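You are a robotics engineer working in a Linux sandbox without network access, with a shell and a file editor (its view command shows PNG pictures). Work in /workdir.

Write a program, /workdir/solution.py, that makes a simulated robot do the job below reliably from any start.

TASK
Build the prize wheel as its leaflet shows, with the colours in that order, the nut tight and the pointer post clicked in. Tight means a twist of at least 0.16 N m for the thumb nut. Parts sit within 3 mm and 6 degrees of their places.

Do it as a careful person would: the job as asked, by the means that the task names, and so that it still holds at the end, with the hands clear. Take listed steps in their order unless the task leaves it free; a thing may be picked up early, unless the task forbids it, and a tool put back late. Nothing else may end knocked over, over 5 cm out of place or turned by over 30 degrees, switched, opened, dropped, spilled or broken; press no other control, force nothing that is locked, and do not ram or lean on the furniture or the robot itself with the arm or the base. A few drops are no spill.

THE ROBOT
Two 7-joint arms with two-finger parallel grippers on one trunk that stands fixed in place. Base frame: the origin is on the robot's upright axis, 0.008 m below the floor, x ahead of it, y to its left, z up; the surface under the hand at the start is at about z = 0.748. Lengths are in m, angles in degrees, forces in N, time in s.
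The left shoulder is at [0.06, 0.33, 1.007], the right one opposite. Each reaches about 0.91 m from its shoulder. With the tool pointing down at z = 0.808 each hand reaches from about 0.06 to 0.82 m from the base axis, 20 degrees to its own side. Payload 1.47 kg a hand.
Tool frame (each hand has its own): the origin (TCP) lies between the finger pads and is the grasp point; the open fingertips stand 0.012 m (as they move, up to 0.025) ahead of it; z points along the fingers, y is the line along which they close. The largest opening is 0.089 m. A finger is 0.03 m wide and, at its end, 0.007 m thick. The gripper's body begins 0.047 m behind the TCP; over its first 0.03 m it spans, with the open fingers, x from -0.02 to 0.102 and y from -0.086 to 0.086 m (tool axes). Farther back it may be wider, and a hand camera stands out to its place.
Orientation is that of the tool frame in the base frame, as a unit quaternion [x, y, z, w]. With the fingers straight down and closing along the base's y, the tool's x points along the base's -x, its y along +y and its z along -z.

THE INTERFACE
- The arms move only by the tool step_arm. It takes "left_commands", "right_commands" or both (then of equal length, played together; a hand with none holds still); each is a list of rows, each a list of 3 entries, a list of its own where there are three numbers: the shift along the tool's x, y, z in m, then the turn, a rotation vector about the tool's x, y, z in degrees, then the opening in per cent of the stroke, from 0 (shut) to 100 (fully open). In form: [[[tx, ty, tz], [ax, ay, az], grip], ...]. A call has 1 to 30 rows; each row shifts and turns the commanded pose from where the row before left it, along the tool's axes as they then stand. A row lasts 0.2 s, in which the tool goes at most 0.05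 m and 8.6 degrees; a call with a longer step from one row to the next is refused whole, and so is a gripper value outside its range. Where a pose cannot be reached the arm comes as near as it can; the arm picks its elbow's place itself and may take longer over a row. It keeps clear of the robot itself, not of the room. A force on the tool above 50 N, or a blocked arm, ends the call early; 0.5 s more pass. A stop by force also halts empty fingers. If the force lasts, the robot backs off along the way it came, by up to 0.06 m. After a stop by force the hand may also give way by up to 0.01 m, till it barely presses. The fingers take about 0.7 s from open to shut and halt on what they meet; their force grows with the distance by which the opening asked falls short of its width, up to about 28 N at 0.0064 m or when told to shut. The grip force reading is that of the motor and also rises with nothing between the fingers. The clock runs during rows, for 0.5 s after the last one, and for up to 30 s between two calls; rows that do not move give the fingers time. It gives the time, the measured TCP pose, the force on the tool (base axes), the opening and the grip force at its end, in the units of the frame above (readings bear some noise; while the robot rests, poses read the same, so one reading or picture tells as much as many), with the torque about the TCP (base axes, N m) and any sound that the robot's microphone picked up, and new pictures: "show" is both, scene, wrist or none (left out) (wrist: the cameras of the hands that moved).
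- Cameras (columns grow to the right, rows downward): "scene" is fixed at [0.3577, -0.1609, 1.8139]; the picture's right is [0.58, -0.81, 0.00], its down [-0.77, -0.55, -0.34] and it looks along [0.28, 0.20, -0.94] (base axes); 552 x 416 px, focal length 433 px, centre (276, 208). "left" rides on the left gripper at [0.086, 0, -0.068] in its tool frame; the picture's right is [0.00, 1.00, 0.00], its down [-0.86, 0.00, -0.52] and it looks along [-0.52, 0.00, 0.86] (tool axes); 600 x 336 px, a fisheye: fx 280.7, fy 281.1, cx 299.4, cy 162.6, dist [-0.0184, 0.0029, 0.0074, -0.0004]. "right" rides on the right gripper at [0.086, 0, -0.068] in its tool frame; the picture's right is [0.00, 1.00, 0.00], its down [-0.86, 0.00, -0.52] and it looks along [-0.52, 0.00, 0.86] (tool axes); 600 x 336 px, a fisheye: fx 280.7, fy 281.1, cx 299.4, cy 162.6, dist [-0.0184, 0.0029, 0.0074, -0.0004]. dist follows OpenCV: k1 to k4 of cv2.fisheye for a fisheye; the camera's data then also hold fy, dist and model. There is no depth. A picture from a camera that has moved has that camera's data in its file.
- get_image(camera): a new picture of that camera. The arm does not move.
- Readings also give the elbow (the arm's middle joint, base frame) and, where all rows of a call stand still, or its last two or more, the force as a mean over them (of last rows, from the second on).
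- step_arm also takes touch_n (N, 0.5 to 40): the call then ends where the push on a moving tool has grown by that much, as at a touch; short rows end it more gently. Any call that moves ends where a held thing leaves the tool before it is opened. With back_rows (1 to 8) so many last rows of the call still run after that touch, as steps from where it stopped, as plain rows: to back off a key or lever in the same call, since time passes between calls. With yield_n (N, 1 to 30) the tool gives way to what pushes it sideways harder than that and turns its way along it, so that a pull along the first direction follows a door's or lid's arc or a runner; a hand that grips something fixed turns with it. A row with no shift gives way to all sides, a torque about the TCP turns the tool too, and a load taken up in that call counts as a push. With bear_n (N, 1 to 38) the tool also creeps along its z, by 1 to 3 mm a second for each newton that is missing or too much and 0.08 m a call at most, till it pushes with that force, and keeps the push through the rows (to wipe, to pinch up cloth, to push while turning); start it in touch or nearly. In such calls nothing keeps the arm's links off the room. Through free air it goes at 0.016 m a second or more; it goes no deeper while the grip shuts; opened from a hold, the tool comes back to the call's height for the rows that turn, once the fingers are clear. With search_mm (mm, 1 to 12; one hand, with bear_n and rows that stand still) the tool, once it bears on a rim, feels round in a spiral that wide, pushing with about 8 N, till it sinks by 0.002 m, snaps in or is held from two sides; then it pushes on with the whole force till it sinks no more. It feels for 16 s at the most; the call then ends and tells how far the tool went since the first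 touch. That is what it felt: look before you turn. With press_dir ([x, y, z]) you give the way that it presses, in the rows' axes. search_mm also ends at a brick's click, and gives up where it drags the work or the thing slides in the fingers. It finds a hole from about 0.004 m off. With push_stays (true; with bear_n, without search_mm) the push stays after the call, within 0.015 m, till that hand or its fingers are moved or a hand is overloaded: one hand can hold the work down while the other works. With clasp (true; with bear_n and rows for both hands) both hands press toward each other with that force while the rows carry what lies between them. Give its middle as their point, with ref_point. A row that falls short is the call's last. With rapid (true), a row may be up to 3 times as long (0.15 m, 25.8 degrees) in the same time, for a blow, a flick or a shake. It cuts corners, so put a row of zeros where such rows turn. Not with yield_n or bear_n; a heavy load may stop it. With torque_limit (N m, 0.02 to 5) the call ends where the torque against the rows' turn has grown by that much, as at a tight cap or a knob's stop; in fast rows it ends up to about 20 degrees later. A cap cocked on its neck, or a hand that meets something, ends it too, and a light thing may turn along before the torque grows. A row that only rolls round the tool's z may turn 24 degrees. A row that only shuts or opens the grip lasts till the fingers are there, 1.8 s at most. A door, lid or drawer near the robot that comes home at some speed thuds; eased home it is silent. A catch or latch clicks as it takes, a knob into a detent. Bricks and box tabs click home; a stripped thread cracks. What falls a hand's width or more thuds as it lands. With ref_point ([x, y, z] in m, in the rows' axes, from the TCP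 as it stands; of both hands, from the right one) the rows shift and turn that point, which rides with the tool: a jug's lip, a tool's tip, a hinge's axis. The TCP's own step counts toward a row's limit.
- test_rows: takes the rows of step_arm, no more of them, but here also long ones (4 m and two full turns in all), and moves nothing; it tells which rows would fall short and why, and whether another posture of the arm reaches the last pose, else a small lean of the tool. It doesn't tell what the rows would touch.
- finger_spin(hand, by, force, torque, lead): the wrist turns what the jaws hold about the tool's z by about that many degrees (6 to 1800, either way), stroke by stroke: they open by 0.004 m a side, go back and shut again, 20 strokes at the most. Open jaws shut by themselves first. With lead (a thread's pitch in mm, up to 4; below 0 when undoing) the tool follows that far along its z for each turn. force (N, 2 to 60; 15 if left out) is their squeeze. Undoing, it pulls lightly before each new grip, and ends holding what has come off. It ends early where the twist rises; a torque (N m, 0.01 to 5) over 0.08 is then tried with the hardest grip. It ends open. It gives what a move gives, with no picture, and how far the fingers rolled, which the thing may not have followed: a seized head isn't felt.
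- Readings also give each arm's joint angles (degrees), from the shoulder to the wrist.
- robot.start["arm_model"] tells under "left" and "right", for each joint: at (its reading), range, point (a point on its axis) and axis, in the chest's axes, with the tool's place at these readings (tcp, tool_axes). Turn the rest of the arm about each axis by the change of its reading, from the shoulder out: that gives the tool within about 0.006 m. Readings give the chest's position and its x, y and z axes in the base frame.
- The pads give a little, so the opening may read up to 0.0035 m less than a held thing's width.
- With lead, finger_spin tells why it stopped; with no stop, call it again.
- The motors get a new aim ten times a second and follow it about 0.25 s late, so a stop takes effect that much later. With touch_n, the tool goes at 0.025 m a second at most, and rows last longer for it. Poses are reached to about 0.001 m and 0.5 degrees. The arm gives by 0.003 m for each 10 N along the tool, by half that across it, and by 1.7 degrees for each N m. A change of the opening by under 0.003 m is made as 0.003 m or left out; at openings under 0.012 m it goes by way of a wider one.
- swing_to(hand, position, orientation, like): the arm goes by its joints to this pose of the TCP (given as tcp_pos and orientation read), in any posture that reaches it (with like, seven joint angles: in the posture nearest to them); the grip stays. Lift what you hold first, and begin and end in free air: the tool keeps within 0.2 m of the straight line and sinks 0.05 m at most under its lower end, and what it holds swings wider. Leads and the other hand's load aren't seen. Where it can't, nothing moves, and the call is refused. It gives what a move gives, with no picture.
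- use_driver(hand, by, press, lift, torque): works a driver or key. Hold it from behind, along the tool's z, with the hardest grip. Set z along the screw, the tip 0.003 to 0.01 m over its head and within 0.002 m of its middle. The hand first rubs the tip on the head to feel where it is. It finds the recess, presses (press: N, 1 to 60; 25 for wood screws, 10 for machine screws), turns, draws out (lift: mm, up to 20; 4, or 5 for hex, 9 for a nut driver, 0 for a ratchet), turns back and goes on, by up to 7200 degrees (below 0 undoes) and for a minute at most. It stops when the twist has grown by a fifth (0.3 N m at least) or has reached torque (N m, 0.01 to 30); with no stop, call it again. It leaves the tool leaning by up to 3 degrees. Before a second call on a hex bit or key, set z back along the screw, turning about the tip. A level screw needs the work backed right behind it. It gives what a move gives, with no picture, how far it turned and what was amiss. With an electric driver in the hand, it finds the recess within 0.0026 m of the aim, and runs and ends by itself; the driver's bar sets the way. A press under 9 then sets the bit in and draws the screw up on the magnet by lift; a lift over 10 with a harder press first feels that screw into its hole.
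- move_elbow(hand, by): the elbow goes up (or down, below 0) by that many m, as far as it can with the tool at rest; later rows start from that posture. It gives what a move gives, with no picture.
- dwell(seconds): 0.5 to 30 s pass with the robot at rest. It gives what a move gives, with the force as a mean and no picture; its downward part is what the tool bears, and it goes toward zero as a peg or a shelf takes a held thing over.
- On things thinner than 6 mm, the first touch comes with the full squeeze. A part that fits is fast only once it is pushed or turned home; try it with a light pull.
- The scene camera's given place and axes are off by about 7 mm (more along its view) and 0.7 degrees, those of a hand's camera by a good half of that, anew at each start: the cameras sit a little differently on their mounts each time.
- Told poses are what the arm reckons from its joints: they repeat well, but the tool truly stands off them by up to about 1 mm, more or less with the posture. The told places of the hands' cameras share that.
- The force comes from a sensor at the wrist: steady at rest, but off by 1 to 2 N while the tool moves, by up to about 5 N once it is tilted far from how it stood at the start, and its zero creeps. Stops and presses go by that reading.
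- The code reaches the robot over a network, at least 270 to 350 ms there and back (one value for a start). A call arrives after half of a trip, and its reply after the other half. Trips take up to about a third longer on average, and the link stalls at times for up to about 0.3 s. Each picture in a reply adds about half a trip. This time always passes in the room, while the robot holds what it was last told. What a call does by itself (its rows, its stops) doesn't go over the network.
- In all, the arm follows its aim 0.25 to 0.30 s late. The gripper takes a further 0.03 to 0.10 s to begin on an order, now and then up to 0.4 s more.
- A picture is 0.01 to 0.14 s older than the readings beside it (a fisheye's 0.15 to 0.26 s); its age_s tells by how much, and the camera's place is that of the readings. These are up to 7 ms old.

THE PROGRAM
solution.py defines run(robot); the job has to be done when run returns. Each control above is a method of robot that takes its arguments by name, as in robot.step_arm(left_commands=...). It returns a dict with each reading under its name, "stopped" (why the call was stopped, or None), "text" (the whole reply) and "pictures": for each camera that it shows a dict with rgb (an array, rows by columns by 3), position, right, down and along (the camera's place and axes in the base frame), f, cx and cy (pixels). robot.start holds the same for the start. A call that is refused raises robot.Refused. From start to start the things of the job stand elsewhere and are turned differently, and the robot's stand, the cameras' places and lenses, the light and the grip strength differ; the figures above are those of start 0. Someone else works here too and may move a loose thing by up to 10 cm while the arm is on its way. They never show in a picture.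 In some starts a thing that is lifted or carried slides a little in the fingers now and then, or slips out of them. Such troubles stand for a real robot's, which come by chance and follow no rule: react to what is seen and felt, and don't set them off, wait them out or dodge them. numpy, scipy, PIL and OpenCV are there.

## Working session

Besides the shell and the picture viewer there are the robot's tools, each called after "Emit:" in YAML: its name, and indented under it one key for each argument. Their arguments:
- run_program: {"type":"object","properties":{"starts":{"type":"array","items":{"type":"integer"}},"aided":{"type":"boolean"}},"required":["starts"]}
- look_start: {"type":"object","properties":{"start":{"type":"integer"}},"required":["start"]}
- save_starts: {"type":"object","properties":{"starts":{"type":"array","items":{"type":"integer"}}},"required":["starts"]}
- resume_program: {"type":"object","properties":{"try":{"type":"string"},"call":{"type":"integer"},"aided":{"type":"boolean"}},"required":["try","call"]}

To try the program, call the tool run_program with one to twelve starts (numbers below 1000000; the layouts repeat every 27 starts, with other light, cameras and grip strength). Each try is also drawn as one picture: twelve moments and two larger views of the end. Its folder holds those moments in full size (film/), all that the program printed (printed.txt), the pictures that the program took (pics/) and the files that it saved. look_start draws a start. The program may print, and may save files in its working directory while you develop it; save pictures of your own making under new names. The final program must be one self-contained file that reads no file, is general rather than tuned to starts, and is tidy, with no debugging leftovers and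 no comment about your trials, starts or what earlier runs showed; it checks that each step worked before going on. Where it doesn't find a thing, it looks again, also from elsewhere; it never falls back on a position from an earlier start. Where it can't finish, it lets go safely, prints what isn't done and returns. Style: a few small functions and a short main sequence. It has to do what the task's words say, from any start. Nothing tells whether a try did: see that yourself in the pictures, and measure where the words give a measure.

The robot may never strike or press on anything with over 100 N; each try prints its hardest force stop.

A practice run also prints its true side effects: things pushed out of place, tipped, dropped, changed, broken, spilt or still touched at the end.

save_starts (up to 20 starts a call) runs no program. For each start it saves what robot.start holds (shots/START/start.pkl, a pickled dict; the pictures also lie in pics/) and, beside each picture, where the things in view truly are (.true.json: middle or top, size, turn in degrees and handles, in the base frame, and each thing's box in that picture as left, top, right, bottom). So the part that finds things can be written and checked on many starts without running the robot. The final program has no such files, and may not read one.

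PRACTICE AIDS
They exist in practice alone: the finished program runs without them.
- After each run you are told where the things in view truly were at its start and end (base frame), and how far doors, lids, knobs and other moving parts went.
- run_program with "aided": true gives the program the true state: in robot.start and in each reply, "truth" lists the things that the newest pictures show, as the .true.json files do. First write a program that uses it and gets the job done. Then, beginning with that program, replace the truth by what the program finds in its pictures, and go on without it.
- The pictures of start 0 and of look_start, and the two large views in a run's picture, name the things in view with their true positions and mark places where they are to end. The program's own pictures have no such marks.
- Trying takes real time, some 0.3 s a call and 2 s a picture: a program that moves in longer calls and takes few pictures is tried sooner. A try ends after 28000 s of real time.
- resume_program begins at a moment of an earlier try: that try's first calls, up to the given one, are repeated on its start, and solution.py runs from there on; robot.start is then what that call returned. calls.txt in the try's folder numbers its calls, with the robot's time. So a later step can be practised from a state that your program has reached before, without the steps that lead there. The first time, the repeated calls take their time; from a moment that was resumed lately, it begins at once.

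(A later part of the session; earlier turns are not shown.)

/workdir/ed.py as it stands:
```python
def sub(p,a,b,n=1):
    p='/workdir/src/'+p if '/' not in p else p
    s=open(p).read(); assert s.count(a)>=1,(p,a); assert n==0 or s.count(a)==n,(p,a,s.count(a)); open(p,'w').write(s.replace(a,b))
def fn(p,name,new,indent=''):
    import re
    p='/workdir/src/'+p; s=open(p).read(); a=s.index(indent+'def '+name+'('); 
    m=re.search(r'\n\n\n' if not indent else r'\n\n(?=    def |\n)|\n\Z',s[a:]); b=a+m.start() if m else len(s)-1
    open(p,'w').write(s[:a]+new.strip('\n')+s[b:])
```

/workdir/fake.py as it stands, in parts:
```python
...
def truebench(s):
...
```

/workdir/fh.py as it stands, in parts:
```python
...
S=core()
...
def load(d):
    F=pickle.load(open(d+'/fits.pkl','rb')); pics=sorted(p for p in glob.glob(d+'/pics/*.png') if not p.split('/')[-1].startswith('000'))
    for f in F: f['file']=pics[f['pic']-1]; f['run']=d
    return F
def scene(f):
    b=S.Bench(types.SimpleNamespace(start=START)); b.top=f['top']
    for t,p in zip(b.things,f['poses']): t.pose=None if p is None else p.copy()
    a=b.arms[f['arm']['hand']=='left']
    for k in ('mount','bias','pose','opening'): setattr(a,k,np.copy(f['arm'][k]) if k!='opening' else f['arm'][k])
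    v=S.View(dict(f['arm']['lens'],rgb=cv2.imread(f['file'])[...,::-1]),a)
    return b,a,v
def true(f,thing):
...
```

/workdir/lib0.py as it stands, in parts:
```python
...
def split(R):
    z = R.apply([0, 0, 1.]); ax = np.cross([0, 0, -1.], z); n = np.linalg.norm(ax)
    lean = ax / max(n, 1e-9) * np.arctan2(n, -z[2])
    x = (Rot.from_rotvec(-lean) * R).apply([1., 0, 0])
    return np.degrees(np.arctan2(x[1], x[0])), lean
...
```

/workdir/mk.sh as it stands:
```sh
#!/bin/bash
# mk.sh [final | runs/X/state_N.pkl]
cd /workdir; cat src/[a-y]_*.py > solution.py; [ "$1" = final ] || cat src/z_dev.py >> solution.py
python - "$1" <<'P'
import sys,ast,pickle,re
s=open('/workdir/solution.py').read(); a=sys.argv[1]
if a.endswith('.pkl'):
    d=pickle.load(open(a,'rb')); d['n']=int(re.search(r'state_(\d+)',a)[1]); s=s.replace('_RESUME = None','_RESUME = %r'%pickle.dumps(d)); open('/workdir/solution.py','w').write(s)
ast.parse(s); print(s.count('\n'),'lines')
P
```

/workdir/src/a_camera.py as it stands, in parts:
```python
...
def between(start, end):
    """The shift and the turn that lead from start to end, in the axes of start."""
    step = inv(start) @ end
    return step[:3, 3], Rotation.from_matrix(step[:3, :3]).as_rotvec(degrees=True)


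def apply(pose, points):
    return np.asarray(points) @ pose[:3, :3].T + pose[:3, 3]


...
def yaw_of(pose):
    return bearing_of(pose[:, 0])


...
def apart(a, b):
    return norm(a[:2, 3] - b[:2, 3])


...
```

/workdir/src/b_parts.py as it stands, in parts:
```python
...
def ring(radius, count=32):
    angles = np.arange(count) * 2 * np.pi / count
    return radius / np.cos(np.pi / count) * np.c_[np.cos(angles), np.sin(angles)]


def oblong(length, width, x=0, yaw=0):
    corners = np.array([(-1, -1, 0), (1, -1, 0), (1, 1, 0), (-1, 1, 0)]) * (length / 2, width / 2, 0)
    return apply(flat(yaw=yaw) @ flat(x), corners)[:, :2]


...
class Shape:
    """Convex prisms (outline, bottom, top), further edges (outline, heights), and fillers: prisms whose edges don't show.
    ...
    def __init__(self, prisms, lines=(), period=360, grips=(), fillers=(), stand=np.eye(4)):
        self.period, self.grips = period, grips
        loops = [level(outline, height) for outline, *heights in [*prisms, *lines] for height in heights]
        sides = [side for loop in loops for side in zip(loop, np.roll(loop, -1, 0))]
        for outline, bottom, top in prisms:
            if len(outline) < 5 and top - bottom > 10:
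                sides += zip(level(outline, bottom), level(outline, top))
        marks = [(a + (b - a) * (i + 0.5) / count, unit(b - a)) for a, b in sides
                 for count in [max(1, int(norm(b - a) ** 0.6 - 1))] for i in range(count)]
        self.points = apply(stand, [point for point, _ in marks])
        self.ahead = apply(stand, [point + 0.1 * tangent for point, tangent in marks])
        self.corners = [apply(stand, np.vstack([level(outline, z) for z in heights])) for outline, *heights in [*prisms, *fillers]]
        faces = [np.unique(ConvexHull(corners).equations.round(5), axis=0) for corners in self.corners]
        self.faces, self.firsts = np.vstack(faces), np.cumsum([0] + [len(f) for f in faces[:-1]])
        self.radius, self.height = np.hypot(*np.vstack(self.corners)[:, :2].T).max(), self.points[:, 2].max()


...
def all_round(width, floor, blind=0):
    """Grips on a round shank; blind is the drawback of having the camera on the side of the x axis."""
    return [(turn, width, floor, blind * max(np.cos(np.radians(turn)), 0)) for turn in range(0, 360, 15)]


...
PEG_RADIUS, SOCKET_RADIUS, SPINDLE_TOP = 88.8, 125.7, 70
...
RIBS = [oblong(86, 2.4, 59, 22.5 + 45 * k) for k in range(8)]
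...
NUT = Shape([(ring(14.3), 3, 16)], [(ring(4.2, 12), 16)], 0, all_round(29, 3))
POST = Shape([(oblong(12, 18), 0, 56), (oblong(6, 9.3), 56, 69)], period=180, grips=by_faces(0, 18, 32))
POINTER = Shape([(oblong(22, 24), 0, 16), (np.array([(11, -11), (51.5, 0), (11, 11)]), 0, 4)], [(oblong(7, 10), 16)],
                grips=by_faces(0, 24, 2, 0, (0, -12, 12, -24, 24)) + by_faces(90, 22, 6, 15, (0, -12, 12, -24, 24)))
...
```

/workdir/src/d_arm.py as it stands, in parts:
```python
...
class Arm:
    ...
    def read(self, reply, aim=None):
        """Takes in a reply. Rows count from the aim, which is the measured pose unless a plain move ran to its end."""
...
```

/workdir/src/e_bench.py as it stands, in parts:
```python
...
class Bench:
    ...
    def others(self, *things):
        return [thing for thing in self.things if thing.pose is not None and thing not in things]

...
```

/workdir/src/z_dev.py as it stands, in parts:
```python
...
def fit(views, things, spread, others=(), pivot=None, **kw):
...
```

```bash
cd /workdir && cat > e1.py <<'E'
import re,sys
p='/workdir/src/b_parts.py'; s=open(p).read()
a=s.index('RIBS = '); b=s.index('POST = Shape')
x,y,R,e,h=sys.argv[1:]
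s=s[:a]+f'''RIBS = [oblong(86, 2.7, 59, 22.5 + 45 * k) for k in range(8)]
DISC = Shape([], [(ring(16), 27), (ring(105.1, 60), 10), (ring(102, 60)[::-1], 10)] + [(rib, 10.2) for rib in RIBS], 45, all_round(32, 12),
             [(ring(16), 5, 27), (ring(105, 60), 0, 8)])
WEDGE = Shape([(np.array([({x}, {y}), ({x}, -{y}), *[({R} * np.cos(a), {R} * np.sin(a)) for a in np.linspace(-{e}, {e}, 9)]])
                - (PEG_RADIUS, 0), 0, {h})], grips=all_round(12, 8.5, 6), fillers=[(ring(6, 10), 0, 24)])
COVER = Shape([(ring(25.9), 0, 18.3)], [(ring(3.8, 12)[::-1], 18.3)], 0, all_round(51.8, 3))
NUT = Shape([(ring(14.3), 6, 16)], [(ring(4, 12), 16)], 0, all_round(29, 3), [(ring(8, 12), 0, 6)])
'''+s[b:]
s=s.replace("self.points[:, 2].max()","np.vstack(self.corners)[:, 2].max()")
open(p,'w').write(s)
E
for v in "20.2 6.4 100 0.376 6" "18.8 6.4 100 0.38 5.4" "19.5 6.5 100.2 0.379 6"; do python e1.py $v; echo == $v; python t_wheel.py; done
```

```text
== 20.2 6.4 100 0.376 6
hover 56 field rad tan yaw | wedge | diff | q
[-0.21  0.   -0.05 -0.4   0.12 -0.09  0.18 -0.11  0.04  0.61  0.54]
[0.67 0.88 0.38 0.8  0.94 0.5  0.88 0.91 0.57 0.08 0.1 ]
[1.91 2.44 1.39 1.99 2.27 2.35 2.12 3.79 2.31] [0.44 0.37] []
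sits 56 field rad tan yaw | wedge | diff | q
[-0.05  0.   -0.01  0.13  0.04 -0.02 -0.18 -0.03  0.01  0.73  0.69  0.68  0.17  0.04]
[0.61 0.74 0.3  0.64 0.76 0.35 0.69 0.65 0.36 0.04 0.07 0.47 0.9  0.33]
[1.72 1.83 0.67 1.54 2.65 1.01 2.04 2.   1.2 ] [0.59 0.52] [2.53 6.39 1.8 ]
0#217h 0#236h 4#137h 5#166h 5#259h 7#247s
== 18.8 6.4 100 0.38 5.4
hover 56 field rad tan yaw | wedge | diff | q
[-0.23 -0.   -0.05  0.41  0.09 -0.09 -0.64 -0.1   0.04  0.59  0.55]
[0.66 0.88 0.39 0.77 1.07 0.48 0.81 1.06 0.59 0.09 0.09]
[1.88 2.59 1.49 1.98 2.66 2.25 2.32 4.01 2.41] [0.42 0.34] []
sits 56 field rad tan yaw | wedge | diff | q
[-0.08 -0.03 -0.02  0.47 -0.03 -0.03 -0.55 -0.    0.01  0.7   0.85  1.04  0.14  0.05]
[0.61 0.73 0.31 0.64 0.79 0.34 0.57 0.65 0.34 0.05 0.07 0.48 0.87 0.33]
[1.72 1.81 0.73 2.05 2.37 0.98 2.21 1.76 1.15] [0.56 0.49] [2.72 6.16 1.85]
0#179h 4#137h 5#166h 6#208h 7#220h 7#247s 8#162h
== 19.5 6.5 100.2 0.379 6
hover 56 field rad tan yaw | wedge | diff | q
[-0.21  0.03 -0.03  0.12  0.06 -0.12 -0.33 -0.03  0.09  0.62  0.6 ]
[0.66 0.8  0.33 0.65 0.95 0.48 0.62 0.8  0.51 0.08 0.11]
[1.87 2.17 0.87 1.53 2.25 2.34 1.61 2.01 2.  ] [0.45 0.38] []
sits 56 field rad tan yaw | wedge | diff | q
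[-0.05 -0.02 -0.01  0.09 -0.01 -0.02 -0.14 -0.01  0.01  0.73  0.86  0.64  0.14  0.04]
[0.61 0.73 0.31 0.62 0.68 0.33 0.54 0.57 0.33 0.05 0.07 0.42 0.64 0.35]
[1.71 1.82 0.69 1.79 1.7  0.78 1.29 1.36 0.95] [0.58 0.56] [1.29 4.56 2.05]
5#166h
```

```bash
cd /workdir && python - <<'E'
from ed import *
sub('b_parts.py',"(np.array([(11, -11), (51.5, 0), (11, 11)]), 0, 4)], [(oblong(7, 10), 16)]","(np.array([(11, -11.8), (52.5, 0), (11, 11.8)]), 0, 4)], [(oblong(6.6, 10)[::-1], 15.5)]")
sub('b_parts.py',"(oblong(22, 24), 0, 16)","(oblong(22.2, 24.2), 0, 15.5)")
sub('b_parts.py',"(oblong(6, 9.3), 56, 69)","(oblong(6, 10), 56, 69.5)")
E
cat > t_hold.py <<'E'
from fh import *
import collections
R=collections.defaultdict(list)
for d in sorted(glob.glob(f'runs/{sys.argv[1]}*')):
    for f in load(d):
        if f['pivot'] is None: continue
        b,a,v=scene(f); t=b.things[f['things'][0]]; p0=t.pose; pv=f['pivot']; y=8*(t.shape.period>0); tr=true(f,t)
        row=[]
        for sp in((3,2,0,0,0,y),(4,2,4,0,6,y)):
            t.pose=p0; q=S.fit([v],[t],sp,pivot=pv); sh,tu=S.between(pv,t.pose@inv(p0)@pv); row+=[q,*sh[:2]] if not sp[2] else [q,*sh,*tu[1:]]
        if not tr: continue
        row+=[tr[0][2,3]-p0[2,3],tr[1]['tilt']]
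        if tr[1]['tilt']>1 or abs(row[-2])>2: print(d[5:],f['n'],t.name,np.array(row).round(1).tolist(),round(row[3]-row[0],2))
        else: R[t.name.split()[-1]].append(row+[row[3]-row[0]])
for k,A in R.items():
    A=np.array(A); print(k,len(A)); print(' ',A.mean(0)); print(' ',A.std(0)); print(' ',np.r_[A[:,0].min(),abs(A).max(0)[1:]])
E
python t_hold.py 019
```

```text
019_start3 137 red wedge [0.4, 3.0, 0.4, 0.6, 1.0, -0.7, -3.5, -1.3, -5.8, -5.6, 2.0] 0.17
019_start3 251 blue wedge [0.6, 0.1, 0.2, 0.6, -0.0, 0.2, 0.3, -1.2, 4.2, -1.7, 2.0] 0.03
019_start3 290 green wedge [0.5, 1.4, 0.6, 0.7, 2.3, 0.9, -1.1, 5.4, 3.7, -2.7, 2.0] 0.19
019_start3 415 pointer [0.3, 0.7, 0.9, 0.3, 1.1, 1.0, 1.3, 0.9, -1.5, -2.4, 2.0] 0.03
019_start5 259 green wedge [0.5, -0.2, 0.0, 0.6, 0.6, -0.1, 0.2, 4.0, -1.5, -6.4, 4.0] 0.17
019_start6 312 green wedge [0.6, -0.9, -0.1, 0.7, -0.1, -0.4, 0.9, 3.4, -0.6, -4.1, 2.0] 0.1
019_start6 382 post [0.8, 0.9, -0.1, 0.9, -0.8, -0.1, -3.2, -0.9, 1.2, -2.7, 0.0] 0.07
019_start7 85 bearing [0.6, 1.2, -0.1, 0.6, 0.2, -0.1, -1.8, 1.6, 0.0, -3.0, 3.0] 0.06
019_start8 179 green wedge [0.5, -0.6, 0.2, 0.7, 1.4, 0.3, 0.9, 6.2, 1.8, -3.1, 2.0] 0.17
bearing 7
  [ 0.56 -0.28 -0.1   0.68 -1.32 -0.11 -1.79  0.45 -0.   -0.51  0.    0.12]
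  [0.04 0.51 0.74 0.04 0.79 0.77 0.62 0.95 0.   0.19 0.   0.04]
  [0.49 0.98 1.45 0.75 2.65 1.36 2.8  2.56 0.   0.71 0.   0.19]
disc 8
  [ 0.64  0.11 -0.12  0.71  0.2  -0.15  0.35  0.09 -0.55 -0.68  0.    0.07]
  [0.03 0.73 0.31 0.04 0.74 0.29 0.09 0.09 1.42 0.66 0.   0.03]
  [0.6  1.22 0.66 0.76 1.35 0.65 0.49 0.2  4.25 1.81 0.   0.13]
wedge 58
  [ 0.6  -0.38 -0.23  0.69  0.28 -0.24  0.77  1.01  0.02 -0.44  0.07  0.08]
  [0.11 0.64 0.57 0.1  0.84 0.43 0.86 1.9  0.97 0.4  0.25 0.05]
  [0.39 1.86 1.7  0.94 2.89 1.13 2.75 7.77 3.83 1.21 1.   0.21]
cover 9
  [ 0.41 -0.26 -0.33  0.47 -1.25 -0.16 -1.04  0.35  0.   -0.26  0.    0.07]
  [0.11 0.72 0.64 0.12 0.7  0.68 1.09 1.55 0.   0.46 0.   0.03]
  [0.26 1.55 1.82 0.75 2.24 1.42 2.64 2.88 0.   1.29 0.   0.13]
nut 8
  [ 0.57 -0.22  0.04  0.61  0.76  0.02  1.08 -0.97  0.   -0.3   0.    0.04]
  [0.08 0.43 0.32 0.08 0.52 0.34 0.52 1.29 0.   0.53 0.   0.01]
  [0.47 0.72 0.53 0.74 1.73 0.51 1.84 2.34 0.   1.11 0.   0.05]
post 4
  [ 0.63 -0.58 -0.24  0.7  -0.87 -0.2  -0.81 -1.09 -1.48 -0.13  1.    0.07]
  [0.05 0.66 0.46 0.05 0.78 0.5  0.85 0.37 2.64 0.53 0.   0.03]
  [0.56 1.54 0.99 0.75 1.72 0.97 2.08 1.71 4.21 1.01 1.   0.12]
pointer 5
  [ 0.38  0.54 -0.54  0.42  1.3  -0.5   1.03  2.   -0.47 -0.25  0.2   0.04]
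  [0.15 2.01 0.95 0.14 1.91 1.01 1.91 2.56 0.76 0.38 0.4  0.02]
  [0.21 4.46 2.36 0.61 4.13 2.39 3.88 4.79 1.52 1.01 1.   0.07]
```

```bash
cd /workdir && cat plan_test.py | head -60; cat fake.py | head -50
```

```text
from fake import *
for s in S10:
    b=truebench(s); out=[]; t0=time.time()
    for a in b.arms[::-1]: park(b,a)
    F=b.foot
    jobs=[(b.bearing,flat(z=16),54),(b.disc,flat(z=26),44)]+[(w,flat(yaw=45*k)@flat(89,z=31),6) for k,w in enumerate(b.wedges)]+[(b.cover,flat(z=39),31),(b.nut,flat(z=57.5),12),(b.post,flat(125.7,z=8),15),(b.pointer,flat(125.7,z=64,yaw=180),13)]
    T=(0,10,20,30,40,50,-10)
    for th,off,entry in jobs:
      try:
        for i in range(3):
            g=best_grasp(b,th,F.pose,alike(th,off),[0] if th is b.nut else T); goal=None
            if g.cost>35 and th is not b.post:
                place=flat(*b.free_spot(th.shape.radius+25,th)); r=best_grasp(b,th,place,[flat(yaw=y) for y in range(0,360,45)],T)
                if r.cost+12<g.cost: g=r; goal=place@g.goal
            out.append(f"{th.name[:3]}{'*' if goal is not None else ''}:{g.cost:.0f}")
            a=g.arm; out[-1]+=a.hand[0]+str(round(bearing_of((-g.tool[2,2],g.tool[2,0]))))
            go(b,a,stand_off(th.pose@g.tool)); a.swing(th.pose@g.tool); a.robot.st[a.hand+'_grip_width']=g.width/1000; a.load,a.hold=th,inv(g.tool); a.swing(raised(a.pose,18))
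            end=F.pose@g.goal if goal is None else goal
            travel(b,a,raised(end@g.tool,22+(entry if goal is None else 0))); a.swing(end@g.tool); a.load=None; a.robot.st[a.hand+'_grip_width']=.0888; a.swing(raised(a.pose,55)@frame((0,0,-25)))
            if goal is None: break
      except Exception as e: out.append(repr(e)); [setattr(a,"load",None) for a in b.arms]
    print(s,b.arms[0].robot.n,round(time.time()-t0),*out)
# planner test on true layouts, no simulator
from dv import *
class FR:
    class Refused(Exception): pass
    def __init__(s,st): s.start=st; s.st=dict(st); s.n=0
    def swing_to(s,hand,position,orientation,like):
        s.n+=1; s.st[hand+'_tcp_pos']=position; s.st[hand+'_orientation']=orientation; s.st[hand+'_joint angles']=like; return dict(s.st)
def truebench(s):
    st=pickle.load(open(f'/workdir/shots/{s}/start.pkl','rb')); b=Bench(FR(st)); al={}
    for f in glob.glob(f'/workdir/shots/{s}/**/*.true.json',recursive=True):
        d=json.load(open(f)); d=d if isinstance(d,list) else d.get('things',d)
        for t in d: al[(t['name'],tuple(t.get('centre',())))]=t
    al=list(al.values()) if s not in S10 else alltruth(s)
    for t in al:
        if t['name'] not in KIND: continue
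        sh,c=KIND[t['name']]
        th=[x for x in b.things if x.shape is globals()[sh] and x.colour==c and x.pose is None]
        if th: th[0].pose=truepose(t)
    b.top=b.others()[0].pose[2,3]
    if b.holder.pose is not None:
        b.post.pose=b.holder.pose; b.holder.pose=raised(b.post.pose,-4)
        h=flat(*b.holder.pose[:3,3],wrap(yaw_of(b.holder.pose),180)); b.axes=h@flat(y=-270+420); b.half_width=420
    return b
```

```bash
cd /workdir && ./mk.sh final && cat > t5.py <<'E'
from fake import *
for s in range(27):
    b=truebench(s); o=[]
    if b.foot.pose is None: print(s,'no foot'); continue
    for t in b.others(b.foot):
        d=norm((apply(t.pose,t.shape.points)-b.foot.pose[:3,3])[:,:2],axis=1).min()
        if d<116: o.append(f"{t.name} {d:.0f}/{apart(t.pose,b.foot.pose):.0f}")
    print(s,round(yaw_of(b.foot.pose)),len(b.others()),o)
E
python t5.py
```

```text
987 lines
0 -3 16 []
1 0 16 ['red wedge 108/144']
2 -2 17 []
3 -1 16 ['red wedge 105/140']
4 -5 17 []
5 0 17 ['disc 115/220']
6 6 16 []
7 -177 17 []
8 -1 16 []
9 -1 16 []
10 -4 17 ['nut 114/128']
11 -3 16 []
12 3 17 ['red wedge 115/150']
13 -4 16 []
14 -6 17 []
15 -1 17 ['red wedge 113/146']
16 2 16 []
17 -1 16 []
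18 6 17 []
19 0 16 ['red wedge 105/141']
20 2 16 ['red wedge 111/144']
21 -4 16 []
22 6 17 []
23 -1 16 []
24 -3 16 ['disc 113/218', 'bearing 112/131']
25 -1 17 []
26 3 16 ['bearing 112/132']
```

```bash
cd /workdir && for s in 0 1 3 4 5 6 7 8; do grep -h "< fetch\|> set_down" runs/019_start$s/log.txt | sed 's/< fetch //; s/ wedge//; s/ \(disc\|foot\|post\) \([0-9]*\)\.[0-9]/ \2/; s/cpu.*//; s/> set_down.*/*/' | tr -d "'()," | sed 's/left/l/; s/right/r/' | awk '{printf "%s:%s%s%s ", substr($1,1,3),$2,$3,$5}'; echo; done; grep -h "fit .* 1 \|fit post 2" runs/019*/log.txt | grep err | awk '{n=$2; if($3=="wedge"){n="wedge";q=$5}else q=$4; if(!(n in m)||q<m[n])m[n]=q} END{for(n in m)print n,m[n]}'; grep -h "place" runs/019_start0/log.txt | head -34 | awk '{printf "%s%s:%s ",$2,$3,$4}'
```

```text
bea:5l0 dis:1r0 red:10r0 yel:15l10 blu:13l0 gre:19l-10 red:29l40 yel:10l0 blu:17l10 gre:28r20 cov:11l10 nut:9l0 pos:8r10 poi:9r10 
bea:16r30 dis:1r0 red:13r10 yel:26l20 blu:11l0 gre:11l0 red:8l0 yel:18r10 blu:19r10 *: gre:14r0 cov:11l10 *: nut:10r0 pos:5r10 poi:17r30 
bea:9l10 dis:0r0 red:21l10 yel:14l0 blu:11l0 gre:8l0 red:9l0 yel:21l-10 blu:16l10 *: gre:22r20 cov:6r0 *: cov:4r0 nut:8l0 pos:15r30 poi:17r30 
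bea:12r20 dis:1r0 red:9r0 yel:19r0 blu:11r0 gre:9r0 red:12r10 yel:15r10 blu:30r30 gre:28r40 cov:26l40 nut:11r0 
bea:11l10 dis:1r0 red:15l10 yel:13l0 blu:11l0 gre:8l0 red:8l0 yel:10l0 blu:11l0 gre:21l-10 cov:6l0 *: nut:7l0 
bea:9l10 dis:0r0 red:18r20 yel:13l10 blu:11l0 gre:12l0 red:8l0 *: yel:14r0 blu:16r10 *: gre:15r0 cov:11l10 nut:11r0 pos:9r20 *: poi:12r20 
bea:9l10 dis:1r0 red:14l0 yel:11l0 blu:11l0 gre:12l0 red:13l0 yel:16l0 blu:11l0 gre:9l0 cov:6l0 nut:8l0 pos:13r20 poi:81r50 *: poi:2r0 
bea:4r0 dis:0r0 red:15r10 yel:15l10 blu:11l0 gre:8l0 red:12l0 yel:15l10 *: blu:12r0 *: gre:14r0 cov:11l10 *: nut:10r0 
wedge 0.41
nut 0.33
foot 0.47
bearing 0.49
pointer 0.44
disc 0.39
post 0
cover 0.63
black140:0.89 white105:0.81 white233:0.41 red69:0.93 yellow69:0.93 green69:0.82 blue69:0.83 red69:0.9 yellow69:0.89 green69:0.76 blue69:0.78 yellow26:0.9 wood45:0.77 red52:0.87 steel20:0.82 black14:0.85 white105:0.84 white233:0.42 red69:0.93 yellow69:0.93 green69:0.84 blue69:0.87 red69:0.93 yellow69:0.92 green69:0.78 blue69:0.8 yellow26:0.92 wood45:0.76 red52:0.9 steel20:0.86 black14:0.89 steel20:0.73 white105:0.81 red69:0.9 
```

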